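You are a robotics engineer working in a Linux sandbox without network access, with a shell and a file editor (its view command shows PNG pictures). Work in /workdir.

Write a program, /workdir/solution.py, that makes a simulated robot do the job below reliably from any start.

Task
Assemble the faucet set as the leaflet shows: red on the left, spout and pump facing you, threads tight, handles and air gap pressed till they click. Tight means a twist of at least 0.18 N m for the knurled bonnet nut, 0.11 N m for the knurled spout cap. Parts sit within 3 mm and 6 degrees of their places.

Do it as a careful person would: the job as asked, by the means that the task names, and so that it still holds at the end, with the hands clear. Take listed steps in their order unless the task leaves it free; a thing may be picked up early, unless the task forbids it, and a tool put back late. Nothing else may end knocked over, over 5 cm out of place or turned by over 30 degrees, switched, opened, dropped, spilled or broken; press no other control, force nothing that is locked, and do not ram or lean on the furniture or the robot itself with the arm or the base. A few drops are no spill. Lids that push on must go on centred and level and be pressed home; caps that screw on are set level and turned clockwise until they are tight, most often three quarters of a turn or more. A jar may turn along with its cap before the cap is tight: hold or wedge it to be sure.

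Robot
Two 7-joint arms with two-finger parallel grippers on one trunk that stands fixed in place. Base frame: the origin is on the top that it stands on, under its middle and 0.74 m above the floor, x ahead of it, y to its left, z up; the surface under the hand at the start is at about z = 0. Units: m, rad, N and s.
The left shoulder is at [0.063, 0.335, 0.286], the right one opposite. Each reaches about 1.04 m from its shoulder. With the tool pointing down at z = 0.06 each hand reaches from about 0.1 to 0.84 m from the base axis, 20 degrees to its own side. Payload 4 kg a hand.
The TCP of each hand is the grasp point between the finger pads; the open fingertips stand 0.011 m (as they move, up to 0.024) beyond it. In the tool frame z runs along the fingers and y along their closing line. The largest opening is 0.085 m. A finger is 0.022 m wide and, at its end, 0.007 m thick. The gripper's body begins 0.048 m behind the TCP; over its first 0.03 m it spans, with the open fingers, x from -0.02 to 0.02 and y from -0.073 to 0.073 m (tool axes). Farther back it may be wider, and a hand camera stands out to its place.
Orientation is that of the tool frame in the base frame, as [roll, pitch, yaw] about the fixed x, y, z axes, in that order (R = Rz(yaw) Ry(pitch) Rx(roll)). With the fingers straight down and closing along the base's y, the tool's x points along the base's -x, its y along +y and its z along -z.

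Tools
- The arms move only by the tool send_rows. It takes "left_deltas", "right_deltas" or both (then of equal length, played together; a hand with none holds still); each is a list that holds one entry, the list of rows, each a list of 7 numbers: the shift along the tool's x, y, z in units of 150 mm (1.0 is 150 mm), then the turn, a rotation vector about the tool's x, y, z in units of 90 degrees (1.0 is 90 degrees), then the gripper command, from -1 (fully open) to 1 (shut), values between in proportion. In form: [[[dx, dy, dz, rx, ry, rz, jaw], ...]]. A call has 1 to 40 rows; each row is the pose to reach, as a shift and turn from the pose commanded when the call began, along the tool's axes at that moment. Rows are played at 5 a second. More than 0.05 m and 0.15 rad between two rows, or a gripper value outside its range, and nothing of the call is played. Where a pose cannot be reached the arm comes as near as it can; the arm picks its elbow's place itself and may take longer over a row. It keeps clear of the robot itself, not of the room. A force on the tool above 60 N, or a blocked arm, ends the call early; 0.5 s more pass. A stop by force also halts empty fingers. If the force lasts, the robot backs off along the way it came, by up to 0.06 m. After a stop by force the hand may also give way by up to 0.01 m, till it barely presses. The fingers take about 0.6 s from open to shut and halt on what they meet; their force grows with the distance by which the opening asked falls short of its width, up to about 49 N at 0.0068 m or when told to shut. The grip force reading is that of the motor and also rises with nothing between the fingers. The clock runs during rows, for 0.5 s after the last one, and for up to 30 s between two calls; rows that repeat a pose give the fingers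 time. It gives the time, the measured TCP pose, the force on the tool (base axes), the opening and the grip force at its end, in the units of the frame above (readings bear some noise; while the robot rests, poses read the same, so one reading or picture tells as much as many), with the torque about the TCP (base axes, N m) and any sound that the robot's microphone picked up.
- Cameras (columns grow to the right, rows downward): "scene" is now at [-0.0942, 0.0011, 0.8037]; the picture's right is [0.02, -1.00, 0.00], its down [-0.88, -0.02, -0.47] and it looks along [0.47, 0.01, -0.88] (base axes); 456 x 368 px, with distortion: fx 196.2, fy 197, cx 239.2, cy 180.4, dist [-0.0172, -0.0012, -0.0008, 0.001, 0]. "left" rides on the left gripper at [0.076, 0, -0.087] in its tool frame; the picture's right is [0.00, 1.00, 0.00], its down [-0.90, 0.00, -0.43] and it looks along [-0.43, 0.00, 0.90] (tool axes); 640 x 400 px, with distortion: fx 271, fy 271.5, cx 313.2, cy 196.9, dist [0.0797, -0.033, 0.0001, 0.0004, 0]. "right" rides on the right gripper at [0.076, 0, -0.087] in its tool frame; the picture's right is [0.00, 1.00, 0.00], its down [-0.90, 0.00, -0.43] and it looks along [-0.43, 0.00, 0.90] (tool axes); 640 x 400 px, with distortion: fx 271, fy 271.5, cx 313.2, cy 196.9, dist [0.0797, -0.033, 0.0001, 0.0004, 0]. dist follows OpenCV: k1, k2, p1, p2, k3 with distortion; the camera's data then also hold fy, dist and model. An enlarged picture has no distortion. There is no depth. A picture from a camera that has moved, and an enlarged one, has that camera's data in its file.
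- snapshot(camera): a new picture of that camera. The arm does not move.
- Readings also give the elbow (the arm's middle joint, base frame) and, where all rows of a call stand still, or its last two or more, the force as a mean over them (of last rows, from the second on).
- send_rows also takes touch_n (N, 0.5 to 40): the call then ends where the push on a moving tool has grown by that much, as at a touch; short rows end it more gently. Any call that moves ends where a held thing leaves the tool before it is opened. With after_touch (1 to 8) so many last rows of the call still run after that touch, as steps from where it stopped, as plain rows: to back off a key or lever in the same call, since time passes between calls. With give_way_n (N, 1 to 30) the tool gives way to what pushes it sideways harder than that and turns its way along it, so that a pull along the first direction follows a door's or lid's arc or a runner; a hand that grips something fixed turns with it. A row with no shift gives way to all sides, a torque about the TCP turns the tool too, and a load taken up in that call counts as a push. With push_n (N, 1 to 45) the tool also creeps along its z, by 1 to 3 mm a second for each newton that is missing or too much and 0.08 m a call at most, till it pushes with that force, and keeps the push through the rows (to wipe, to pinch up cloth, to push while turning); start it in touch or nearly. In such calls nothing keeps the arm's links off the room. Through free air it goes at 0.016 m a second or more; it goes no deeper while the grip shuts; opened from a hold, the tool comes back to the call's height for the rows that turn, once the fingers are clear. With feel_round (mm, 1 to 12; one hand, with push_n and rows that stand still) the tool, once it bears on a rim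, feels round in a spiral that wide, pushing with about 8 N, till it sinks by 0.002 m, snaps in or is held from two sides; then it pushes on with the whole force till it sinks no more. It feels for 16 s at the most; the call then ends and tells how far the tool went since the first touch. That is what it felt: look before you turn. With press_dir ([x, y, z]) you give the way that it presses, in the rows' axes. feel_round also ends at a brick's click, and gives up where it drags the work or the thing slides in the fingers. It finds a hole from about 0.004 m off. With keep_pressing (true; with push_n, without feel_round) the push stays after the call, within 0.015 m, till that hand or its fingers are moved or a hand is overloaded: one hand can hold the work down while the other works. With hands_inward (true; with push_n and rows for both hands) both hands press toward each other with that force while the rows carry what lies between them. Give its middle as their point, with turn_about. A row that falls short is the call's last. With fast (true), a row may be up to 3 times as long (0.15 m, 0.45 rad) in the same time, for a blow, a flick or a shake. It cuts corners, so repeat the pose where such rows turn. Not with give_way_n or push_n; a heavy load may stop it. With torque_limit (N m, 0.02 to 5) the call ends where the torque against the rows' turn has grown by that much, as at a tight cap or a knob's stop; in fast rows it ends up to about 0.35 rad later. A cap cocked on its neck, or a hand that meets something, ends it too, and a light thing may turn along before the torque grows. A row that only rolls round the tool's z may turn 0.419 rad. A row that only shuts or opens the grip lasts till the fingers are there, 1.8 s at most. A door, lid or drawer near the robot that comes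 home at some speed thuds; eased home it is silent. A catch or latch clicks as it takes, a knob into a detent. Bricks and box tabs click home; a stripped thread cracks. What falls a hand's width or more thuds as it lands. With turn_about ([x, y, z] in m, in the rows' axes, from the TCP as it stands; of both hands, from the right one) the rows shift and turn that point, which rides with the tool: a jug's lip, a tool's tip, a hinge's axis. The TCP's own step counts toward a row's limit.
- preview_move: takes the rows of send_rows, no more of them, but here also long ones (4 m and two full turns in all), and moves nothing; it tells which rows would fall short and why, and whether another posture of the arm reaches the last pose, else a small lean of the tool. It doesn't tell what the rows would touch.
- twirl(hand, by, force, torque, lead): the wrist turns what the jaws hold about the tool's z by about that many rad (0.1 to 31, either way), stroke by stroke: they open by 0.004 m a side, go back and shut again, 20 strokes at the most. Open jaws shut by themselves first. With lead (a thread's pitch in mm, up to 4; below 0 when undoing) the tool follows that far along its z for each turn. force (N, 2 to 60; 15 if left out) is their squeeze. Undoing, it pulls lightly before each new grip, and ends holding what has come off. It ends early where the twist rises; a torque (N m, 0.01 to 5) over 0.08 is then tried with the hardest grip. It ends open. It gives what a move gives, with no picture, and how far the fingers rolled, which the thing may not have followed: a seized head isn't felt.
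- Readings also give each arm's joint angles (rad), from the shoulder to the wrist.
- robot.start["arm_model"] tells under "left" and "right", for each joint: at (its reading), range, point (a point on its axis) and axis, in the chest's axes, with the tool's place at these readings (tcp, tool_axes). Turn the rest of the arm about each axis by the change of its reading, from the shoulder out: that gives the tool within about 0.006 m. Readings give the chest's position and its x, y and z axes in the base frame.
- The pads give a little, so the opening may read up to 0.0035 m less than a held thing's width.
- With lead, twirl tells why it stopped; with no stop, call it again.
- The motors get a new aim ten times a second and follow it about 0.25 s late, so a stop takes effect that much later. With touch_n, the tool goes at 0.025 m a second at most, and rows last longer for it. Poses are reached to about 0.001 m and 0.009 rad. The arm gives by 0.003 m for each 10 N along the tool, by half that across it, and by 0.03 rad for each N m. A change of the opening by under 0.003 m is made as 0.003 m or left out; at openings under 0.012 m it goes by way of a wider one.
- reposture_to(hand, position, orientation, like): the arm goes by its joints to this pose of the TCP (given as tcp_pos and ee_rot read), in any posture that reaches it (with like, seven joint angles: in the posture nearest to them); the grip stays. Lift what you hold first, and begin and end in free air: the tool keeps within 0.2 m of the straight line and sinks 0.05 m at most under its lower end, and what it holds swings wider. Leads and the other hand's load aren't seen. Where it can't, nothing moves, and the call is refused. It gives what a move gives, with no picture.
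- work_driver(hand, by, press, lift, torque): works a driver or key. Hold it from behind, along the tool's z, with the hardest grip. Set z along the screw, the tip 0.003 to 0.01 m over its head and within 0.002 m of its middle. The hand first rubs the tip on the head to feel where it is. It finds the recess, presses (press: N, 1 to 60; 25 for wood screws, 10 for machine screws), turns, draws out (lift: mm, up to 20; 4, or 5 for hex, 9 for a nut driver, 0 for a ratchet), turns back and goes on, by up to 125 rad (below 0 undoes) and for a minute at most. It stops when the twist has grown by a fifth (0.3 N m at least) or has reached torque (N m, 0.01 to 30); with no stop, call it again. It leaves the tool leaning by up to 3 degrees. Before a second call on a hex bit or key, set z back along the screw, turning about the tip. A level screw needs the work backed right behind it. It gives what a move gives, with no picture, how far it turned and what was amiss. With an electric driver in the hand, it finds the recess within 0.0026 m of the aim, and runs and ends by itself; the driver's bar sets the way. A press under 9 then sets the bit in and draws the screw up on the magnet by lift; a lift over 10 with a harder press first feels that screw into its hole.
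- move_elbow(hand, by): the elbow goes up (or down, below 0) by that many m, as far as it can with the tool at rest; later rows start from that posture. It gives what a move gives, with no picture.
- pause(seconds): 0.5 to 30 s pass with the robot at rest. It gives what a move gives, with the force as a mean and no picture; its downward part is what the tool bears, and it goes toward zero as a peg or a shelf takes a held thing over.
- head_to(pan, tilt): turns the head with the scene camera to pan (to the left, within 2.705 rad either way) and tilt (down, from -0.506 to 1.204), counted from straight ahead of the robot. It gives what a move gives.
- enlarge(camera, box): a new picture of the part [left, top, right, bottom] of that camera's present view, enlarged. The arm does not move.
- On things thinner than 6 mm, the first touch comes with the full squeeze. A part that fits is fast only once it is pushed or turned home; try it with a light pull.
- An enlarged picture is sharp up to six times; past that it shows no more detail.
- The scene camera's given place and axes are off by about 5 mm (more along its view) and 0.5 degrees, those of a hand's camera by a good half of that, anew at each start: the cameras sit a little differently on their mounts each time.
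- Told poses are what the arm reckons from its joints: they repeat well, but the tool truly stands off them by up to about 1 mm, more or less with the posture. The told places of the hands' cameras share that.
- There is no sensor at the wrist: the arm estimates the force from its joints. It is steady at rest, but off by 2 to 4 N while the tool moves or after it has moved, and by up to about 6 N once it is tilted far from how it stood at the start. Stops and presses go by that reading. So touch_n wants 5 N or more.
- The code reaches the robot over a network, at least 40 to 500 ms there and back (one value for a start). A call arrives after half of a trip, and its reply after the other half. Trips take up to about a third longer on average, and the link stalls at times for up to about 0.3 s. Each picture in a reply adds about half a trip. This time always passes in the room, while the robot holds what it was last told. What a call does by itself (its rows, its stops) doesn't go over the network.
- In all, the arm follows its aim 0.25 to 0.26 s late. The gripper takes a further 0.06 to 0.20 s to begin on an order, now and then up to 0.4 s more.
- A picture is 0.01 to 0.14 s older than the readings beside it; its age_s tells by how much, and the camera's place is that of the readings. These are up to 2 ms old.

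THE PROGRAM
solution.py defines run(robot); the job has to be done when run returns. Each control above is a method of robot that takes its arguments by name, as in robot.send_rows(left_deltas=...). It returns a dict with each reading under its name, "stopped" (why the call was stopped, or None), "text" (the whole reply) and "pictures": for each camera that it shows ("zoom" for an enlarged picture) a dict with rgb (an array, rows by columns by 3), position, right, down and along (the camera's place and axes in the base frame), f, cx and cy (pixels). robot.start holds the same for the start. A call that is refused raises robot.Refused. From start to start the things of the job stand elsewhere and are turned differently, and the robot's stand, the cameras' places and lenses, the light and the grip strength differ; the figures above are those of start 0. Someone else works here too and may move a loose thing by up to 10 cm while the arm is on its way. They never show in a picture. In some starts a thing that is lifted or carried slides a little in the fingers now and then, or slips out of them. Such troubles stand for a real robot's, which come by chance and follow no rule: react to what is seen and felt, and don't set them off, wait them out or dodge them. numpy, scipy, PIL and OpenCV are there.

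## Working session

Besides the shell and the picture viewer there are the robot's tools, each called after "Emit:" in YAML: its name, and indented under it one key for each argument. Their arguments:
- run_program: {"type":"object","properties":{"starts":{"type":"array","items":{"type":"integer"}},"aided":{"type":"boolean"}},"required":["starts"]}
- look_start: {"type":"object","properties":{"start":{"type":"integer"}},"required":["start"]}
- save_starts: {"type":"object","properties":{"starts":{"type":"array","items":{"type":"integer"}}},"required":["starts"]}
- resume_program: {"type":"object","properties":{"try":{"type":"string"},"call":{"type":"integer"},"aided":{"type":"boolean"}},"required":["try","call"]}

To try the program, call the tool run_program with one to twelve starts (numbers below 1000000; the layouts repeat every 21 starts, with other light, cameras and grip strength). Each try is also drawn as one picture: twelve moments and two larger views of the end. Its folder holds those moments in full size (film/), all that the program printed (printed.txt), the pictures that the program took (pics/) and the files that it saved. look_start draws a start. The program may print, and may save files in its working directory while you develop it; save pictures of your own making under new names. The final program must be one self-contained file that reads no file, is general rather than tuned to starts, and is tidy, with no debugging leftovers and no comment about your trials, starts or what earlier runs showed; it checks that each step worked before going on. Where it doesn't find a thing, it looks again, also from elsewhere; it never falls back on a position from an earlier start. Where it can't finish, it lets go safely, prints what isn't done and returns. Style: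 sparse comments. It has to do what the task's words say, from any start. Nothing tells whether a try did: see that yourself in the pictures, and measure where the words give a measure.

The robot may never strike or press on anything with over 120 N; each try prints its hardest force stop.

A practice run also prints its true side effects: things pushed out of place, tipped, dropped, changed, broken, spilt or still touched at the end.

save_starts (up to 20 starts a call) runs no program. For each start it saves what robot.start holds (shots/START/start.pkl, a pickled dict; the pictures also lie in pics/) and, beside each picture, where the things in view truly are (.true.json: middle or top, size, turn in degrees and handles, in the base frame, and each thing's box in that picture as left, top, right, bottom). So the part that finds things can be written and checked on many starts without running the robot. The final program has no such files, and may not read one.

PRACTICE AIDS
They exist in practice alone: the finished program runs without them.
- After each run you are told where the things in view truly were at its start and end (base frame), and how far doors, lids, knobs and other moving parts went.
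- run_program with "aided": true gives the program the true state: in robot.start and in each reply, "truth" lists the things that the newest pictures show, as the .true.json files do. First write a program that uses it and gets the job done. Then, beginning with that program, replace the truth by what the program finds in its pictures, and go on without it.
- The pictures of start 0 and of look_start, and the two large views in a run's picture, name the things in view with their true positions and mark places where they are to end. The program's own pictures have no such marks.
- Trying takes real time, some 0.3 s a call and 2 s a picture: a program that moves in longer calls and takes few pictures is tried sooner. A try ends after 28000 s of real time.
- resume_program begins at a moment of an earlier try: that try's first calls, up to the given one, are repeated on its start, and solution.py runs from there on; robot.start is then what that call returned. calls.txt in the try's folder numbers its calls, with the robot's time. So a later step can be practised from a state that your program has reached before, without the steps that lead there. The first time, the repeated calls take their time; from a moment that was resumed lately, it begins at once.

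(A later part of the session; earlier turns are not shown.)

```bash
cd /workdir; cat src/70_fitter*; for f in dev/off.py dev/trace.py dev/t6.py dev/truth.py tmp/e1.py tmp/lg.sh tmp/s2.py; do echo "#### $f"; cat $f; done
```

```text
# ---------------------------------------------------------------- the job

PITCH = 1.5


class Fitter(Worker):
    def __init__(self, robot):
        super().__init__(robot)
        self.done = []
        self.aimed = None       # the arm and tool pose of the present attempt

    def approach(self, part):
        """Brings a hand close over the part, looking as it goes, until a plan fits what it sees."""
        bench = self.bench
        for _ in range(6):
            if part.pose is None:
                self.seek(part)
            move = bench.plan(part)
            if move.cost == np.inf:
                self.spot(self.overlook(part.middle * [1, 1, 0], 0.36), part)
                continue
            arm, before, self.aimed = move.arm, part.pose, (move.arm, move.take.tool)
            self.travel(arm, move.take.hover, move.take.posture)
            if not self.spot(arm, part):
                bench.misses.append(self.aimed)
            elif move := bench.follow(move, part, before):
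                before, tool = part.pose, move.take.tool
                arm.jaws(move.take.opening)
                arm.go(shift(z=np.clip(part.points()[:, 2].max() - tool[2, 3], 0, 0.04) + 0.02) @ tool @ BACK, step=0.025)
                if not self.confirm(arm, part):
                    bench.misses.append(self.aimed)
                elif move := bench.follow(move, part, before):
                    return move
        raise Trouble('there is no way to take it')

    def reach_in(self, arm, tool):
        arm.aim = arm.pose
        if not arm.feel(tool @ BACK, tool):
            raise Trouble('the fingers met something on the way down')

    def fetch(self, part):
        """Takes the part up or, where it has no room for that, pushes it to where it has more."""
        move = self.approach(part)
        arm = move.arm
        arm.jaws(move.take.opening)
        self.reach_in(arm, move.take.tool)
        if not move.width:
            start = arm.pose
            arm.feel(pose(move.slide) @ arm.aim, step=0.003, force=12)
            part.pose = pose((arm.pose - start)[:3, 3] - unit(move.slide) * 0.006) @ part.pose
            arm.line(pose(-unit(move.slide) * 0.004) @ arm.aim, step=0.004)
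            arm.go(arm.aim @ BACK, step=0.012)
            return move
        if abs(arm.jaws(0) - move.width) > 0.0045:
            raise Trouble('the fingers did not get it')
        points = apply(inv(arm.pose), part.points(0.001))
        between = points[(np.abs(points[:, 0]) < 0.011) & (np.abs(points[:, 2] - tip_reach(move.width) + 0.018) < 0.018), 1]
        across = (between.min() + between.max()) / 2 if len(between) else 0
        arm.load, arm.held, arm.misjudged = part, shift(y=-across) @ inv(arm.pose) @ part.pose, None
        arm.go(shift(z=0.004) @ arm.aim, step=0.004)
        if move.slide.any() and not arm.feel(pose(move.slide) @ arm.aim, force=12):
            raise Trouble('it is caught under the deck')
        arm.go(shift(z=0.035) @ arm.aim, step=0.012)
        self.sight_load(arm)
        return move

    def carry(self, arm, goals, rise):
        """Takes the load over the best of the goals; gives that goal and the opening to let go with."""
        put = self.bench.put(arm, self.bench.relief(arm.load), inv(arm.held), arm.width, goals, rise)
        if put.cost == np.inf:
            raise Trouble('it cannot be put there as it sits in the fingers')
        self.aimed, hover = (arm, put.tool), at_height(put.tool, put.hover[2, 3])
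        q = arm.links.inverse(hover, put.posture, 1.0)[0]
        self.travel(arm, *((put.hover, put.posture) if q is None else (hover, q)))
        return put.tool @ arm.held, put.opening

    def release(self, arm, opening):
        part, arm.load = arm.load, None
        if part:
            part.pose = arm.pose @ arm.held
        arm.jaws(opening)
        arm.line(arm.aim @ BACK, step=0.012)

    def lay_down(self, arm):
        part = arm.load
        for _ in range(3):
            planned = arm.held
            goal, opening = self.carry(arm, self.bench.layings(part, self.bench.relief(part)), PUT_RISE)
            self.sight_load(arm)
            if near(planned, arm.held, 0.004, 6 * DEG):
                break
        arm.feel(shift(z=-0.008) @ goal @ inv(arm.held), step=0.003, force=7)
        self.release(arm, opening)

    def line_up(self, arm, part, goal):
        """Lowers the load by eye to just over its way in; gives the goal as seen, or None if the load slid."""
        planned, error = arm.held, pose()
        height = self.bench.place(part)[2, 3] + (part.entry + 6) * MM
        for doubt in (1.5, 0.6, 0.4, 0.4):
            self.sight_load(arm)
            if not near(planned, arm.held, 0.004, 6 * DEG):
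                return None
            error = self.sight_place(arm, part, error, doubt)
            above = at_height(error @ goal, height)
            if near(part.pose, above, 0.0025, 2 * DEG):
                break
            arm.go(shift(z=0.015) @ above @ inv(arm.held), step=0.02)
            arm.feel(above @ inv(arm.held))
        return error @ goal

    def sink(self, arm, part, goal, search):
        """Lowers the load onto its place; tells whether it got there."""
        home, tool = self.bench.place(part)[2, 3], goal @ inv(arm.held)
        let_fall, slack = goal[2, 3] > home + 0.003, min((part.entry - part.stands_off) / 2, 6) * MM
        bottom = tool if let_fall else shift(z=-0.003) @ tool

        def excess():
            return (arm.pose @ arm.held)[2, 3] - max(goal[2, 3], home + part.stands_off * MM) - slack

        start = arm.aim = arm.pose
        goals = [at_height(tool, start[2, 3] - 0.004), bottom]
        for first in (0, 1, 1):
            if arm.feel(*goals[first:], step=0.0025, force=6) and let_fall:
                break
            before = excess()
            arm.push(11)
            if not 0 < excess() < before - 0.002:
                break
        if excess() > 0 and search:
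            arm.push(11, feel_round=3)
        self.sight_load(arm)
        if excess() > 0:
            arm.line(at_height(arm.aim, start[2, 3] + 0.01), step=0.008)
            self.sight_load(arm)
            return False
        return True

    def seat(self, arm, part):
        bench, blocked = self.bench, 0
        for _ in range(6):
            goal, opening = self.carry(arm, bench.seatings(part, bench.relief(part)), part.entry * MM + PUT_RISE)
            goal = self.line_up(arm, part, goal)
            if goal is None:
                continue
            if self.sink(arm, part, goal, search=blocked > 0):
                self.release(arm, opening)
                part.pose = self.bench.seated(part, part.stands_off * MM)
                return self.check(arm, part, part.stands_off)
            blocked += 1
            if blocked == 3:
                break
        raise Trouble('it does not go on')

    def inspect(self, arm, part, high=0.0):
        """Tells whether the part is seen to sit on its place, at most so many mm too high."""
        place = self.bench.place(part)
        for again in (False, True):
            if again:
                arm = self.overlook(part.middle, 0.24)
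            view = self.look(arm, box_around(part.points(0.01), 0.008), part)
            frame = pose(place[:3, 3] + EZ * (part.middle - place[:3, 3]))
            trials = [(part.pose, spreads(1.5, 1.5, 1.5, 0.7, 0.7, 3)), (part.pose, spreads(4, 4, 4, 5, 5, 8))]
            trials += [(shift(z=rise) @ part.pose, spreads(4, 4, 4, 6, 6, 10)) for rise in (0.008, 0.016)]
            trials += [(part.pose @ turn(EZ, yaw * DEG), spreads(2, 2, 2, 1, 1, 10)) for yaw in (20, -20, 40, -40) if part.order]
            seen = match(view, part.shape, trials, frame)
            off = inv(place) @ seen.pose
            if seen.plausible and np.less([np.hypot(*off[:2, 3]), off[2, 3], lean_of(off)],
                                          [0.006, (high + 3) * MM, 4 * DEG]).all():
                part.pose = seen.pose
                part.pose = self.bench.seated(part, high * MM)
                return True
        if seen.plausible:
            part.pose = seen.pose
        return False

    def check(self, arm, part, high=0.0):
        part.fitted = self.inspect(arm, part, high)
        if not part.fitted:
            raise Trouble('it does not sit right')

    def come_over(self, part, grips, turns=(0.0,)):
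        """Brings a hand over the fitted part, for a grip with room for these turns; gives the tool's goal."""
        bench, options = self.bench, []
        relief = bench.relief(part)
        for arm, grip, S in itertools.product(self.arms, grips, part.twins):
            T = part.pose @ S @ grip.tool
            stances = [bench.stance(arm, relief, about(part.pose[:3, 3], turn(EZ, a)) @ T, grip.width, 0.08, (0.005,))
                       for a in turns]
            cost = max(stance.cost for stance in stances) + grip.cost + (arm is not self.active)
            if cost < np.inf:
                options.append((cost + 0.2 * np.abs(stances[0].posture - arm.joints).sum(), arm, stances[0]))
        if not options:
            raise Trouble('there is no room to get at it')
        _, arm, stance = min(options, key=lambda option: option[0])
        self.aimed = arm, stance.tool
        self.travel(arm, stance.hover, stance.posture)
        error = self.sight_place(arm, part)
        arm.jaws(stance.opening)
        arm.go(shift(z=0.005) @ error @ stance.tool @ BACK, step=0.02)
        return arm, error, error @ stance.tool

    def screw(self, part, by):
        """Screws the part down or, below 0, up; tells whether it got tight and how far the fingers rolled."""
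        grip = cheapest(part.grips)
        grip = dataclasses.replace(grip, tool=shift(z=0.002) @ grip.tool)
        arm, _, tool = self.come_over(part, [grip], (0, 1.0, -1.0))
        self.reach_in(arm, tool)
        rolled = 0
        for _ in range(4 if by > 0 else 1):
            arm.call('twirl', hand=arm.name, by=by, force=20, torque=part.torque * (1 if by > 0 else 3),
                     lead=np.sign(by) * PITCH)
            rolled += abs(self.cell.reading.get('fingers rolled', 0))
            if tight := 'rose to the torque' in self.cell.reading['text']:
                break
        self.release(arm, grip.width + 0.012)
        return tight, rolled

    def tighten(self, part):
        tight, rolled = self.screw(part, 30)
        part.pose = self.bench.seated(part)
        if not tight:
            self.check(self.active, part, part.stands_off)
            raise Trouble('it does not get tight')
        if rolled < 10 and not self.inspect(self.active, part):
            self.screw(part, -22)
            part.fitted = False
            raise Trouble('it jammed on its thread')

    def press(self, part):
        tips = Grip(shift(z=part.shape.hull()[:, 2].max()) @ downward() @ shift(z=-tip_reach(0)), 0, 0, True)
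        arm, _, tool = self.come_over(part, [tips])
        arm.feel(shift(z=-0.01) @ tool, step=0.003, force=7)
        for force in (30, 45):
            if not self.cell.clicked:
                arm.push(force)
        if not self.cell.clicked:
            arm.line(shift(z=-0.018) @ arm.aim, step=0.001)
        arm.aim = arm.pose
        arm.line(shift(z=0.045) @ arm.aim, step=0.015)
        arm.jaws(OPEN)
        part.pose = self.bench.seated(part)
        if not self.cell.clicked:
            self.check(arm, part, part.stands_off)
            raise Trouble('it did not click')

    def face(self, part):
        """Swivels the part until it stands as in the leaflet; tells whether that was needed."""
        for turned in range(4):
            angle = wrap(yaw_of(self.bench.place(part)) - yaw_of(part.pose), 2 * np.pi / part.order)
            if abs(angle) < 3 * DEG:
                return turned > 0
            arm, error, tool = self.come_over(part, [grip for grip in part.grips if grip.seats], np.linspace(0, angle, 4))
            self.reach_in(arm, tool)
            width, swivel = arm.jaws(0), about(apply(error, part.pose[:3, 3]), turn(EZ, angle / 20))
            arm.play([np.linalg.matrix_power(swivel, i + 1) @ tool for i in range(20)], touch_n=15)
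            part.pose = arm.pose @ inv(tool) @ part.pose
            self.release(arm, width + 0.01)
            part.pose = self.bench.seated(part, part.stands_off * MM)
            self.check(arm, part, part.stands_off)
        raise Trouble('it does not turn as the leaflet shows')

    def install(self, part):
        for _ in range(5):
            if part.fitted:
                break
            move = self.fetch(part)
            self.cell.clicked = False
            if move.seats:
                self.seat(move.arm, part)
            elif move.width:
                self.lay_down(move.arm)
        if not part.fitted:
            raise Trouble('it cannot be taken in a way that fits')
        if part.order == 1 or part.order == 4 and not self.cell.clicked:
            self.face(part)
        if part.torque:
            self.tighten(part)
        if part.clicks and not self.cell.clicked:
            self.press(part)

    def review(self):
        """Looks the finished faucet over and turns back what has swung aside."""
        named = {part.name: part for part in self.bench.parts}
        for part in (named['spout'], named['soap pump']):
            if not self.inspect(self.overlook(part.middle, 0.24), part):
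                raise Trouble(f'the {part.name} is not seen in its place')
            if self.face(part) and part is named['spout']:
                self.tighten(named['spout cap'])

    def let_go(self):
        """Frees the hand at work, laying down what it holds."""
        arm = self.active
        if arm is None:
            return
        part = arm.load
        if part and arm.width > 0.003:
            self.lay_down(arm)
            return
        arm.load = None
        self.release(arm, min(arm.width + 0.01, OPEN))
        if part:
            self.seek(part, (arm.pose @ arm.held)[:3, 3])

    def persist(self, name, step, *arguments):
        """Tries a step until it has worked, clearing up after each failure."""
        for attempt in range(6):
            try:
                if attempt:
                    self.let_go()
                step(*arguments)
                self.done.append(name)
                return
            except Trouble as trouble:
                print(f'{name}: {trouble}')
                self.bench.misses += [self.aimed] * (self.aimed is not None)
                self.aimed = None
        raise Trouble(f'gave up on the {name}')

    def clear_hands(self):
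        for arm in sorted(self.arms, key=lambda arm: arm is not self.active):
            self.park(arm)

    def work(self):
        steps = [('survey', self.survey), *[(part.name, self.install, part) for part in self.bench.parts],
                 ('last look', self.review)]
        try:
            self.persist('start', self.clear_hands)
            for step in steps:
                self.persist(*step)
        except Trouble as trouble:
            print(f'Not done, since it {trouble}:', ', '.join(name for name, *_ in steps if name not in self.done))
            with contextlib.suppress(Trouble):
                self.let_go()
        with contextlib.suppress(Trouble):
            self.persist('end', self.clear_hands)


def run(robot):
    Fitter(robot).work()
#### dev/off.py
"""offline helpers"""
import glob,pickle,time,sys,os,json
for _f in sorted(glob.glob('/workdir/src/*.py')): exec(compile(open(_f).read(),_f,'exec'))
exec(open('/workdir/dev/truth.py').read())
np.set_printoptions(precision=2,suppress=True,linewidth=200)
def pic(n):
    n=n[:-3] if n.endswith('.pk') else n
    p=pickle.load(open(n+'.pk','rb')); p['rgb']=cv2.imread(n+('.png' if os.path.exists(n+'.png') else '.jpg'))[:,:,::-1].copy(); return p
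def vpic(run,n): return pic(glob.glob('/workdir/runs/%s/v%04d_*.pk'%(run,n))[0])
class Rb: Refused=KeyError
def world(run,p=None):
    r=Rb(); r.start=pickle.load(open('/workdir/shots/%d/start.pkl'%(int(run.split('start')[1])%21),'rb')); w=Fitter(r)
    if p is not None: restore(w,p)
    return w
def restore(w,p):
    w.bench.pose=p['deck']
    for q in w.bench.parts: q.pose,q.fitted=p['parts'][q.name]
    for a,j in zip(w.arms,p['joints']): w.cell.reading[a.name+'_joint angles']=j
def named(w,n): return [q for q in w.bench.parts if q.name==n][0]
def view_of(w,p):
    v=View(p,p['eye'],p['wood']); v.robot=v.depths([(finger_shape(p['width']),p['tool']),*w.arms[0].limbs,*w.arms[1].limbs])
    v.front=np.minimum(v.robot,v.depths(w.bench.things(*[named(w,n) for n in p['ignored']]))); return v
def draw(view,rgb,items,k=1,crop=None):
    im=cv2.resize(rgb[:,:,::-1],None,fx=k,fy=k,interpolation=cv2.INTER_CUBIC) if k!=1 else rgb[:,:,::-1].copy()
    allp=[]
    for it in items:
        sh,T=it[:2]; col=it[2] if len(it)>2 else (255,0,255)
        P,N=view.edges(sh,T,view.depths([(sh,T)]))
        uv=(view.project(P)[0]+.5)*k; allp.append(uv)
        for u,v in uv.astype(int): cv2.circle(im,(u,v),0 if k<2 else 1,col,-1)
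    if crop and len(np.vstack(allp)):
        uv=np.vstack(allp); c=(uv.min(0)+uv.max(0))/2; h=max(uv.max(0)-uv.min(0))*.6+4
        im=cv2.resize(cv2.getRectSubPix(im,(int(2*h),int(2*h)),tuple(map(float,c))),(crop,crop),interpolation=cv2.INTER_AREA)
    return im
def sheet(ims,cols,f='tmp/a.png'):
    H=max(i.shape[0] for i in ims);W=max(i.shape[1] for i in ims)
    ims=[np.pad(i,((0,H-i.shape[0]),(0,W-i.shape[1]),(0,0))) for i in ims]; ims+=[ims[0]*0]*(-len(ims)%cols)
    cv2.imwrite(f,np.vstack([np.hstack(ims[i:i+cols]) for i in range(0,len(ims),cols)]))
def label(im,t): 
    im=np.ascontiguousarray(im); cv2.putText(im,t,(2,12),0,.42,(0,0,0),3); cv2.putText(im,t,(2,12),0,.42,(0,255,255),1); return im
#### dev/trace.py
import time, pickle, sys, traceback
np.set_printoptions(precision=1, suppress=True, linewidth=200)
LOG = open('log.txt', 'w'); T0 = time.time()
def say(*a): print(*a, file=LOG, flush=True)
def extra(d):
    return ' | '.join(l[:170] for l in d['text'].split('\n') if not l.startswith(('time_s', 'left_', 'right_', 'chest', 'head pan', 'left joints', 'right joints', 'stops so far')))
_call = Cell.call
def call(s, name, **kw):
    s.n = getattr(s, 'n', 0) + 1
    d = _call(s, name, **kw); e = extra(d)
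    e = e.replace('the force on the tool changed by as much as was asked', 'touch').replace("; the commanded pose now lies on the row's line, as far along as the tool got", '')
    if name == 'enlarge': s.last = d['pictures']['zoom']
    elif e and name not in ('snapshot', 'head_to') or name == 'reposture_to': say('    >', s.n, name, sys._getframe(3).f_code.co_name, sys._getframe(4).f_code.co_name, e[:330])
    return d
Cell.call = call
def truth_of(w, part, T=None, th=None):
    T = part.pose if T is None else T
    l = [t for t in th or w.cell.reading.get('truth') or [] if t['name'] == TN.get(part.name, part.name)]
    if not l or T is None: return None, ''
    c = apply(T, true_mid(part))
    t = min(l, key=lambda t: np.linalg.norm(c - t['centre']))
    return t, 'err%s lean %.0f/%s' % ((c - t['centre']) / MM, lean_of(T) / DEG, t['tilt'])
_look = Worker.look
def look(w, arm, points, *ignored):
    v = _look(w, arm, points, *ignored); c = w.cell
    why = sys._getframe(1).f_code.co_name.replace('<listcomp>', 'survey')
    n = 'v%04d_%s' % (c.n, why); p = dict(c.last)
    cv2.imwrite(n + '.jpg', p.pop('rgb')[:, :, ::-1], [cv2.IMWRITE_JPEG_QUALITY, 97, cv2.IMWRITE_JPEG_SAMPLING_FACTOR, cv2.IMWRITE_JPEG_SAMPLING_FACTOR_444])
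    p.update(cam=arm.name, tool=arm.pose, width=arm.width, truth=c.reading.get('truth'), deck=w.bench.pose, eye=v.eye, wood=c.wood[arm.name], joints=[a.joints for a in w.arms],
             parts={q.name: (q.pose, q.fitted) for q in w.bench.parts}, job=getattr(w, 'job', None), load=arm.load and arm.load.name, held=arm.held, ignored=[q.name for q in ignored])
    pickle.dump(p, open(n + '.pk', 'wb'))
    return v
Worker.look = look
def traced(cls, name, after=None):
    f = getattr(cls, name)
    def g(w, *a, **k):
        M.clear(); r = f(w, *a, **k); say(w.cell.n, 't%.0f' % w.cell.reading['time_s'], name, after(w, r, *a) if after else ''); return r
    setattr(cls, name, g)
def tilt(T): return np.arccos(-T[2, 2]) / DEG
_match = match; M = []; _agree = agreement; A = [0]
def match(*a, **k): M.append(_match(*a, **k)); return M[-1]
def agreement(*a): A[0] = _agree(*a); return A[0]
def lk(): return 'like ' + ' / '.join('%.2f %.2f %.2f' % (m.edge, m.colour, m.share) for m in M[:3])
def true_at(w, part):
    t = truth_of(w, part, w.bench.place(part))[0]
    return t and 'TRUE %s yaw %s tilt %s z %s' % ((np.array(t['centre']) - w.F) / MM, t['yaw'], t['tilt'], t['foot_top_z'])
traced(Worker, 'find_deck', lambda w, r: ((w.bench.pose[:3, 3] - w.F) / MM, round(yaw_of(w.bench.pose) / DEG, 2), round(A[0], 2)))
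traced(Worker, 'find_mount', lambda w, r, a: '%s %s %s %.2f' % (a.name, w.cell.mounts[a.name][:3, 3] / MM, rotvec(w.cell.mounts[a.name]) / DEG * 10, A[0]))
_sd = Worker.sight_deck
def sight_deck(w, a):
    for d in _sd(w, a): say('deck', a.name, (np.array(d[:2]) - w.F[:2]) / MM, '%.2f %.2f' % (d[2] / DEG, A[0])); yield d
Worker.sight_deck = sight_deck
traced(Worker, 'survey', lambda w, r: ' | '.join('%s %s' % (p.name, truth_of(w, p, None, w.cell.robot.start.get('truth'))[1][3:] if p.pose is not None else 'MISSING') for p in w.bench.parts))
traced(Worker, 'confirm', lambda w, r, a, p: '%s %s %s' % (r, lk(), truth_of(w, p)[1]))
traced(Worker, 'seek', lambda w, r, p, *a: '%s %s %s' % (p.name, p.pose[:3, 3] / MM, truth_of(w, p)[1]))
traced(Worker, 'sight_place', lambda w, r, a, p, *x: 'shift %s %.2f' % (((r @ w.bench.place(p))[:3, 3] - w.bench.place(p)[:3, 3] + (w.bench.pose[:3, 3] - w.F) * w.F.any()) / MM, A[0]))
traced(Fitter, 'approach', lambda w, m, p: '%s w%.0f open %.0f tilt %.0f cost %.1f %.1f seats %s at %s slide %s' % (m.arm.name, m.width / MM, m.take.opening / MM, tilt(m.take.tool), m.cost, m.take.cost, m.seats, m.take.tool[:3, 3] / MM, m.slide / MM))
traced(Fitter, 'lay_down')
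traced(Fitter, 'screw', lambda w, r, *a: r)
traced(Fitter, 'review')
traced(Fitter, 'reach_in', lambda w, r, a, T: 'miss %s' % ((a.pose - T)[:3, 3] / MM))
traced(Fitter, 'sink', lambda w, r, a, p, g: '%s tilt %.0f off %s F %s %s' % (r, tilt(a.pose), (p.pose - g)[:3, 3] / MM, a.read('wrist_force'), true_at(w, p)))
_insp = Fitter.inspect
def inspect(w, a, p, *x):
    M.clear(); r = None
    try: r = _insp(w, a, p, *x); return r
    finally:
        if M: off = inv(w.bench.place(p)) @ M[-1].pose; say(w.cell.n, 'inspect', r, lk(), 'off', off[:3, 3] / MM, 'lean %.1f yaw %.1f' % (lean_of(off) / DEG, yaw_of(off) / DEG), true_at(w, p))
Fitter.inspect = inspect
_sl = Worker.sight_load
def sight_load(w, a):
    h = a.held; M.clear()
    try: _sl(w, a)
    finally:
        D = a.held @ inv(h); c = apply(h, a.load.shape.hull().mean(0))
        say(w.cell.n, 'load w%.1f moved %s %s b%.1f' % (a.width / MM, (apply(D, c) - c) / MM, rotvec(D) / DEG, (a.misjudged or 0) / MM), lk(), truth_of(w, a.load)[1])
Worker.sight_load = sight_load
_acall = Arm.call
def acall(a, name, aim=None, **k):
    before = a.pose
    try: return _acall(a, name, aim, **k)
    finally:
        if name == 'twirl' or 'push_n' in k or ('touch_n' in k and sys._getframe(4).f_code.co_name in ('sink', 'press')):
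            say('   ', 'twirl' if name == 'twirl' else 'push' if 'push_n' in k else 'feel', 'went', (a.pose - before)[:3, 3] / MM, 'tip %.1f' % ((a.pose[2, 3] - tip_reach(max(a.width, 0))) / MM),
                'foot %.1f' % ((a.pose @ a.held)[2, 3] / MM) if a.load else '', 'F', a.read('wrist_force'))
Arm.call = acall
_inst = Fitter.install
def install(w, part):
    w.job = part.name; say('=====', part.name, 'real %.0f' % (time.time() - T0))
    try: _inst(w, part)
    except Trouble as e: say('!!!!!', w.cell.n, part.name, e); raise
Fitter.install = install
def begin(robot):
    w = Fitter(robot); w.F = np.zeros(3)
    if robot.start.get('truth'): w.F = true_parts([], robot.start['truth'])[:3, 3]
    return w
#### dev/t6.py
def run(robot):
    w = begin(robot)
    try: w.work()
    except Exception: say(traceback.format_exc()); print(traceback.format_exc()[-300:])
    finally: print('real %.0f sim %.0f' % (time.time() - T0, w.cell.reading['time_s']), [p.name for p in w.bench.parts if not p.fitted])
#### dev/truth.py
TN = {'spout': 'swivel spout', 'spout cap': 'knurled spout cap', 'hot handle': 'hot faucet handle', 'cold handle': 'cold faucet handle', 'pump collar': 'soap pump collar', 'hot bonnet nut': 'knurled bonnet nut', 'cold bonnet nut': 'knurled bonnet nut'}
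def true_mid(part):
    P = part.shape.skin[:, :3]
    return {'spout': np.array([0.082, 0, 0.048]), 'soap pump': np.array([0.0305, 0, 0.0545])}.get(part.name, (P.min(0) + P.max(0)) / 2)
def true_pose(part, t):
    yaw = t['yaw'] * DEG
    if part.name == 'spout': R = turn(EZ, yaw - np.pi / 2) @ turn(EY, t['tilt'] * DEG)
    elif part.name == 'soap pump': R = turn(EZ, yaw - np.pi / 2) if t['tilt'] < 45 else turn(EZ, yaw + np.pi) @ turn(EY, 7.5 * DEG) @ turn(EX, -np.pi / 2)
    else: R = turn(EZ, yaw)
    return pose(t['centre']) @ R @ pose(-true_mid(part))
def true_parts(parts, things):
    for part in parts:
        l = sorted([t for t in things if t['name'] == TN.get(part.name, part.name)], key=lambda t: -t['centre'][1] * part.place[0])
        if l and not (part.name == 'cold bonnet nut' and len(l) == 1): part.pose = true_pose(part, l[0])
    sp = [t for t in things if t['name'] == 'swivel spout'][0]['centre']
    return shift(round(sp[0] - 0.071, 3), sp[1] + 0.385)
#### tmp/e1.py
import re
def sub(f,a,b,n=1):
    s=open('src/'+f).read(); assert s.count(a)>=1,(f,a); assert n!=1 or s.count(a)==1,(f,a,s.count(a)); open('src/'+f,'w').write(s.replace(a,b))
#### tmp/lg.sh
#!/bin/bash
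# lg.sh run from to : compact log lines between call numbers
awk -v a=$2 -v b=$3 '{n=($1==">"||$1=="!!!!!")?$2:$1; if(n~/^[0-9]+$/)c=n+0; if(c>=a&&c<=b)print}' runs/$1/log.txt | sed -E 's/ t[0-9]+ / /; s/send_rows play //; s/; the commanded pose.*//; s/ +/ /g; s/\[ /[/g' | grep -vE "${4:-XXXX}" | cut -c1-${5:-150}
#### tmp/s2.py
exec(open('dev/off.py').read())
# crops round the job's part, raw and with the believed pose: s2.py run n n run n ...
ims=[]; S=250
for a in sys.argv[1:]:
    if 'start' in a: run=a; continue
    if a[0]=='s': S=int(a[1:]); continue
    p=vpic(run,int(a.rstrip('dw'))); w=world(run,p); v=view_of(w,p); part=named(w,p['job'])
    if a[-1]=='w' or part.pose is None: im=cv2.resize(p['rgb'][:,:,::-1],(S,S*5//8),interpolation=cv2.INTER_AREA)
    else:
        uv=v.project(part.points())[0]; c=(uv.min(0)+uv.max(0))/2; h=max(np.ptp(uv,axis=0))*.65+4
        im=draw(v,p['rgb'],[(part.shape,part.pose)] if a[-1]=='d' else [])
        im=cv2.resize(cv2.getRectSubPix(im,(int(2*h),int(2*h)),tuple(map(float,c))),(S,S),interpolation=cv2.INTER_AREA)
    ims.append(label(im,run.split('start')[1]+' '+a))
sheet(ims,min(1500//S,len(ims)))
```

```bash
cd /workdir; for s in 37 39 28 31; do echo "#### $s"; n=$(grep -n "===== soap pump" runs/013_start$s/log.txt | head -1 | cut -d: -f1); tail -n +$n runs/013_start$s/log.txt | sed -E 's/ t[0-9]+ / /; s/send_rows play //; s/; the commanded pose.*//; s/ +/ /g; s/\[ /[/g' | grep -v "sight_place\|reposture" | cut -c1-170 | head -42; done
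```

```text
#### 37
===== soap pump real 1040
531 confirm True like 0.88 0.99 1.00 err[-1.7 -0.2 0.1] lean 90/90
535 confirm True like 0.89 0.99 0.92 err[-1. 0. 0.1] lean 90/90
535 approach left w26 open 40 tilt 15 cost 5.7 1.0 seats True at [483.7 412. 28.8] slide [0. 0. 0.]
537 reach_in miss [-0.1 -0.9 0.1]
541 load w25.5 moved [0. 0. -0.] [0. 0. 0.] b0.0 like 0.24 0.10 0.46 err[14.7 -22.9 0.5] lean 90/90
!!!!! 541 soap pump it cannot be made out in the fingers
544 load w25.5 moved [0. 0. -0.] [0. 0. 0.] b0.0 like 0.22 0.11 0.48 err[-27.7 1.7 -0.1] lean 90/91
548 load w25.3 moved [0. 0. -0.] [0. 0. 0.] b0.0 like 0.20 0.10 0.46 err[2.7 27.3 -1.7] lean 90/95
552 load w25.3 moved [0. 0. -0.] [0. 0. 0.] b0.0 like 0.20 0.10 0.48 err[-19.1 -17.2 -2.1] lean 90/99
555 load w25.3 moved [0. 0. -0.] [0. 0. 0.] b0.0 like 0.18 0.09 0.47 err[-16.9 20.4 -3.5] lean 90/102
559 load w25.3 moved [0. 0. -0.] [0. 0. 0.] b0.0 like 0.16 0.11 0.47 err[-1.4 -26.9 -3.1] lean 90/102
563 load w25.3 moved [0. 0. -0.] [0. 0. 0.] b0.0 like 0.22 0.09 0.47 err[2.4 27.1 -4.2] lean 90/102
#### 39
===== soap pump real 1308
591 confirm True like 0.93 1.00 0.82 err[-0.6 0.5 0. ] lean 90/90
595 confirm True like 0.90 0.99 0.49 err[-0.3 0.5 0.1] lean 90/90
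595 approach left w26 open 40 tilt 0 cost 10.1 0.3 seats True at [470.9 640. 29.3] slide [0. 0. 0.]
597 reach_in miss [-0.3 -0.1 0. ]
601 load w25.6 moved [10.3 -0.1 1.7] [0.5 41.7 -0.6] b0.0 like 0.57 0.67 0.72 / 0.56 0.58 0.72 err[24.5 -20.4 -15.5] lean 48/90
!!!!! 601 soap pump it cannot be put there as it sits in the fingers
605 load w25.2 moved [4.9 0.1 -10.7] [0.3 34.5 -0. ] b0.0 like 0.64 0.63 0.75 / 0.66 0.63 0.74 err[21.3 26. -29.6] lean 55/132
#### 28
===== soap pump real 1220
598 confirm True like 0.90 0.97 1.00 err[-0.4 1. 0.1] lean 90/90
602 confirm True like 0.81 0.97 1.00 err[0.6 2.4 0.2] lean 90/90
602 approach left w7 open 21 tilt 38 cost 12.3 1.2 seats False at [494.9 428.5 30.1] slide [0. 0. 0.]
604 reach_in miss [0.1 -0.7 -0.7]
608 load w8.0 moved [0.1 -0.5 -0.2] [0.3 -1.7 0.6] b1.9 like 0.91 0.99 0.90 err[-0. 1.2 1.4] lean 91/90
611 load w8.0 moved [1.2 0.2 -0.7] [-0.1 -0. 0.4] b1.9 like 0.80 0.97 0.90 err[-0.2 -0.9 2.5] lean 90/89
 > 612 line stopped in row 22 (left hand): touch
614 lay_down 
619 confirm True like 0.78 0.96 1.00 err[-1.9 0.1 2.6] lean 90/90
623 confirm True like 0.76 0.92 0.75 err[-2.8 0. 2.6] lean 90/90
623 approach left w7 open 21 tilt 8 cost 10.7 0.3 seats False at [40.8 -182.6 31.6] slide [0. 0. 0.]
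625 reach_in miss [0.1 0.4 -0.2]
!!!!! 626 soap pump the fingers did not get it
===== soap pump real 1281
632 confirm True like 0.80 0.97 1.00 err[1.4 1.2 2.4] lean 90/90
636 confirm True like 0.82 0.95 1.00 err[1.2 1.3 2.2] lean 90/90
636 approach left w7 open 21 tilt 8 cost 10.7 0.3 seats False at [43.9 -182. 31.4] slide [0. 0. 0.]
638 reach_in miss [0.7 -0.4 -0.1]
642 load w8.0 moved [1.3 -0.1 0.8] [-2.6 0.9 1.8] b3.4 like 0.93 1.00 0.90 / 0.94 1.00 0.90 err[1.3 -0.4 0.6] lean 88/90
645 load w8.0 moved [0.1 1. -0.8] [0.2 -1.4 0.3] b3.4 like 0.95 1.00 0.92 err[-0.2 2.5 1.6] lean 90/92
 > 646 line stopped in row 23 (left hand): touch
648 lay_down 
652 confirm True like 0.80 0.97 1.00 err[1.3 0.7 3.4] lean 90/90
656 confirm True like 0.85 0.96 0.88 err[-0. -0.8 3.3] lean 90/90
656 approach left w26 open 40 tilt 30 cost 4.3 0.4 seats True at [600.6 376.3 30.2] slide [0. 0. 0.]
658 reach_in miss [0.3 0.4 -0.5]
662 load w25.6 moved [-0.4 -0.1 -0.3] [0.1 -0. 0.1] b4.9 like 0.93 0.99 0.76 / 0.93 0.99 0.76 err[0.2 0.2 4.2] lean 90/90
665 load w25.6 moved [2.3 -0.2 -1.4] [0.3 1.3 -0.4] b4.9 like 0.82 0.75 0.75 err[0.6 7.4 -1.4] lean 1/0
668 load w25.6 moved [3. -0.2 -2.8] [0.1 4.4 0.1] b4.9 like 0.82 0.75 0.75 / 0.81 0.75 0.75 err[1. 11.7 -3.5] lean 5/1
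671 load w25.6 moved [-0. -0.1 0.1] [-0. -0.7 0.2] b4.9 like 0.80 0.64 0.76 / 0.84 0.63 0.76 err[0.6 11.9 -4.3] lean 0/5
675 load w25.6 moved [-0.6 -0.1 0. ] [-0.1 -1. 0.3] b4.9 like 0.82 0.67 0.76 / 0.86 0.64 0.76 err[0.8 11.2 -3.8] lean 1/5
 > 677 line stopped in row 6 (left hand): touch
 feel went [0.2 -1.3 -8.6] tip 162.8 foot 99.0 F [-1.7 -0.6 4. ]
 push went [-0.2 0.4 -0.2] tip 162.6 foot 98.9 F [-1.6 -0.2 9.4]
679 load w25.6 moved [-3.5 0.3 3.6] [-0.2 -3.6 0.2] b4.9 like 0.97 0.64 0.76 / 0.96 0.64 0.76 err[-0.4 5.3 -2. ] lean 4/4
681 load w25.6 moved [1.7 -0.1 -1.2] [0.2 1.8 -0.2] b4.9 like 0.89 0.66 0.75 err[-0.1 7.3 -2.7] lean 2/4
681 sink False tilt 64 off [-0.4 -4.8 76.1] F [-1.5 -0.5 1.2] TRUE [-30. 170. 173.] yaw -89.0 tilt 4 z [0.117, 0.228]
684 load w25.6 moved [0.8 -0.1 -0.5] [0.1 2.6 -0.1] b4.9 like 0.84 0.80 0.75 err[0.6 9. -2.8] lean 3/2
687 load w25.6 moved [0.8 -0.2 -0.6] [-0. 1.2 0.2] b4.9 like 0.87 0.73 0.76 err[0.2 11. -3.6] lean 2/4
691 load w25.6 moved [0.1 -0.1 -0.6] [-0. -0.5 0.1] b4.9 like 0.86 0.67 0.76 err[-0. 11.2 -3.8] lean 0/5
695 load w25.6 moved [0.7 -0.1 -0.7] [-0. 1.9 0.1] b4.9 like 0.82 0.73 0.76 err[0.2 12.6 -4.9] lean 2/5
#### 31
===== soap pump real 1146
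575 confirm True like 0.85 1.00 1.00 err[-0.9 -0.9 0. ] lean 90/90
579 confirm True like 0.88 0.99 1.00 err[-1.5 -0.9 0. ] lean 90/90
583 confirm True like 0.82 0.99 1.00 err[-1. -0.4 0. ] lean 90/90
587 confirm True like 0.86 1.00 1.00 err[-1.2 -0.8 0. ] lean 89/90
591 confirm True like 0.82 1.00 1.00 err[-1.1 -0.4 -0. ] lean 89/90
595 confirm True like 0.88 0.99 1.00 err[-1.2 -0.8 -0. ] lean 89/90
!!!!! 596 soap pump there is no way to take it
===== soap pump real 1184
601 confirm True like 0.85 1.00 1.00 err[-1.2 -1. -0.1] lean 89/90
605 confirm True like 0.89 0.99 1.00 err[-1.3 -1. -0.1] lean 89/90
609 confirm True like 0.83 1.00 1.00 err[-0.9 -0.5 -0.1] lean 89/90
613 confirm True like 0.88 0.99 1.00 err[-1.1 -0.9 -0.2] lean 89/90
617 confirm True like 0.83 1.00 1.00 err[-1.3 -0.4 -0.2] lean 89/90
621 confirm True like 0.89 0.99 1.00 err[-1.3 -0.9 -0.2] lean 89/90
!!!!! 622 soap pump there is no way to take it
===== soap pump real 1222
627 confirm True like 0.85 1.00 1.00 err[-0.8 -0.9 -0.2] lean 89/90
631 confirm True like 0.87 1.00 1.00 err[-1.2 -0.8 -0.2] lean 89/90
635 confirm True like 0.81 1.00 1.00 err[-1.2 -0.6 -0.2] lean 89/90
639 confirm True like 0.88 1.00 1.00 err[-1.2 -0.9 -0.2] lean 89/90
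643 confirm True like 0.81 1.00 1.00 err[-1.2 -0.6 -0.2] lean 89/90
647 confirm True like 0.88 0.99 1.00 err[-1.3 -0.8 -0.2] lean 89/90
!!!!! 648 soap pump there is no way to take it
===== soap pump real 1260
653 confirm True like 0.84 1.00 1.00 err[-1.2 -0.8 -0.2] lean 89/90
657 confirm True like 0.86 0.99 1.00 err[-1.4 -0.9 -0.3] lean 89/90
661 confirm True like 0.83 1.00 1.00 err[-1.1 -0.4 -0.3] lean 89/90
665 confirm True like 0.86 1.00 1.00 err[-1.2 -0.8 -0.3] lean 89/90
669 confirm True like 0.83 1.00 1.00 err[-1.3 -0.5 -0.3] lean 89/90
673 confirm True like 0.87 1.00 1.00 err[-1.4 -0.8 -0.3] lean 89/90
!!!!! 674 soap pump there is no way to take it
===== soap pump real 1299
679 confirm True like 0.85 1.00 1.00 err[-1.1 -0.8 -0.3] lean 89/90
683 confirm True like 0.86 0.99 1.00 err[-1.3 -1. -0.3] lean 89/90
687 confirm True like 0.86 1.00 1.00 err[-1.2 -1.1 -0.3] lean 89/90
691 confirm True like 0.88 0.99 1.00 err[-1.3 -0.7 -0.3] lean 89/90
695 confirm True like 0.85 1.00 1.00 err[-0.9 -1.1 -0.4] lean 89/90
699 confirm True like 0.91 0.99 1.00 err[-1.1 -0.7 -0.3] lean 89/90
!!!!! 700 soap pump there is no way to take it
===== soap pump real 1334
705 confirm True like 0.86 1.00 1.00 err[-1. -1.2 -0.3] lean 89/90
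```

```bash
cd /workdir; grep -H "left the tool" runs/013_start*/log.txt | cut -c1-200; grep -H "!!!!!" runs/013_start*/log.txt | sed 's/runs.013_start//; s/.log.txt//' | cut -c1-120
```

```text
runs/013_start23/log.txt:    > 290 send_rows play line stopped in row 3 (right hand): the held thing left the tool; the commanded pose is now the measured one
runs/013_start24/log.txt:    > 389 send_rows play line heard: thud | stopped in row 35 (left hand): the held thing left the tool; the commanded pose is now the measured one
runs/013_start24/log.txt:    > 567 send_rows play line stopped in row 10 (left hand): the held thing left the tool; the commanded pose is now the measured one
runs/013_start29/log.txt:    > 461 send_rows play line stopped in row 3 (left hand): the held thing left the tool; the commanded pose is now the measured one
runs/013_start30/log.txt:    > 266 send_rows play line stopped in row 3 (left hand): the held thing left the tool; the commanded pose is now the measured one
runs/013_start30/log.txt:    > 267 send_rows play line stopped in row 1 (left hand): the held thing left the tool; the commanded pose is now the measured one
runs/013_start35/log.txt:    > 217 send_rows play line heard: thud | stopped in row 23 (left hand): the held thing left the tool; the commanded pose is now the measured one
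runs/013_start37/log.txt:    > 484 send_rows play line stopped in row 3 (right hand): the held thing left the tool; the commanded pose is now the measured one
runs/013_start38/log.txt:    > 416 send_rows play line heard: thud | stopped in row 25 (left hand): the held thing left the tool; the commanded pose is now the measured one
runs/013_start39/log.txt:    > 93 send_rows play line stopped in row 3 (left hand): the held thing left the tool; the commanded pose is now the measured one
runs/013_start39/log.txt:    > 113 send_rows play line stopped in row 12 (left hand): the held thing left the tool; the commanded pose is now the measured one
21:!!!!! 146 cold cartridge the cold cartridge is nowhere to be seen
21:!!!!! 191 cold cartridge the cold cartridge is nowhere to be seen
21:!!!!! 235 cold cartridge the cold cartridge is nowhere to be seen
21:!!!!! 278 cold cartridge the cold cartridge is nowhere to be seen
21:!!!!! 327 cold cartridge the cold cartridge is nowhere to be seen
21:!!!!! 375 cold cartridge the cold cartridge is nowhere to be seen
23:!!!!! 162 deck plate it cannot be put there as it sits in the fingers
23:!!!!! 290 spout it slipped out of the fingers
23:!!!!! 364 spout cap there is no way to take it
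23:!!!!! 390 spout cap there is no way to take it
23:!!!!! 416 spout cap there is no way to take it
23:!!!!! 449 spout cap there is no way to take it
23:!!!!! 496 spout cap there is no way to take it
23:!!!!! 543 spout cap there is no way to take it
24:!!!!! 389 air gap cap it slipped out of the fingers
24:!!!!! 468 air gap cap it does not go on
24:!!!!! 562 air gap cap it does not go on
24:!!!!! 596 air gap cap there is no way to take it
24:!!!!! 622 air gap cap there is no way to take it
27:!!!!! 130 deck plate there is no way to take it
27:!!!!! 156 deck plate there is no way to take it
27:!!!!! 182 deck plate there is no way to take it
27:!!!!! 208 deck plate there is no way to take it
27:!!!!! 234 deck plate there is no way to take it
27:!!!!! 260 deck plate there is no way to take it
28:!!!!! 150 deck plate the arm did not get there
28:!!!!! 505 pump collar it cannot be put there as it sits in the fingers
28:!!!!! 626 soap pump the fingers did not get it
28:!!!!! 702 soap pump it does not go on
29:!!!!! 352 spout cap it does not sit right
29:!!!!! 443 spout cap it does not go on
29:!!!!! 461 spout cap it slipped out of the fingers
30:!!!!! 266 spout cap it slipped out of the fingers
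30:!!!!! 311 spout cap there is no way to take it
30:!!!!! 337 spout cap there is no way to take it
30:!!!!! 363 spout cap there is no way to take it
30:!!!!! 389 spout cap there is no way to take it
31:!!!!! 531 air gap cover it does not sit right
31:!!!!! 596 soap pump there is no way to take it
31:!!!!! 622 soap pump there is no way to take it
31:!!!!! 648 soap pump there is no way to take it
31:!!!!! 674 soap pump there is no way to take it
31:!!!!! 700 soap pump there is no way to take it
31:!!!!! 726 soap pump there is no way to take it
35:!!!!! 133 deck plate it cannot be put there as it sits in the fingers
35:!!!!! 217 hot bonnet nut it slipped out of the fingers
35:!!!!! 259 hot bonnet nut there is no way to take it
35:!!!!! 285 hot bonnet nut there is no way to take it
35:!!!!! 311 hot bonnet nut there is no way to take it
35:!!!!! 337 hot bonnet nut there is no way to take it
35:!!!!! 363 hot bonnet nut there is no way to take it
37:!!!!! 484 air gap cover it slipped out of the fingers
37:!!!!! 541 soap pump it cannot be made out in the fingers
38:!!!!! 123 deck plate it cannot be put there as it sits in the fingers
38:!!!!! 416 air gap cap it slipped out of the fingers
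39:!!!!! 93 cold cartridge it slipped out of the fingers
39:!!!!! 113 cold cartridge it slipped out of the fingers
39:!!!!! 171 cold cartridge the arm did not get there
39:!!!!! 601 soap pump it cannot be put there as it sits in the fingers
```

```bash
cd /workdir; python3 tmp/s2.py s370 013_start37 535d 541d 541w 013_start39 595d 601d 601w 013_start28 662d 665d 668d 671d 679d 695d; ls runs/013_start37 | head -20
```

```text
calls.txt
film
film.png
log.txt
pics
printed.txt
solution.py
v0013_find_mount.jpg
v0013_find_mount.pk
v0016_sight_deck.jpg
v0016_sight_deck.pk
v0019_sight_deck.jpg
v0019_sight_deck.pk
v0023_survey.jpg
v0023_survey.pk
v0024_survey.jpg
v0024_survey.pk
v0027_survey.jpg
v0027_survey.pk
v0028_survey.jpg
```

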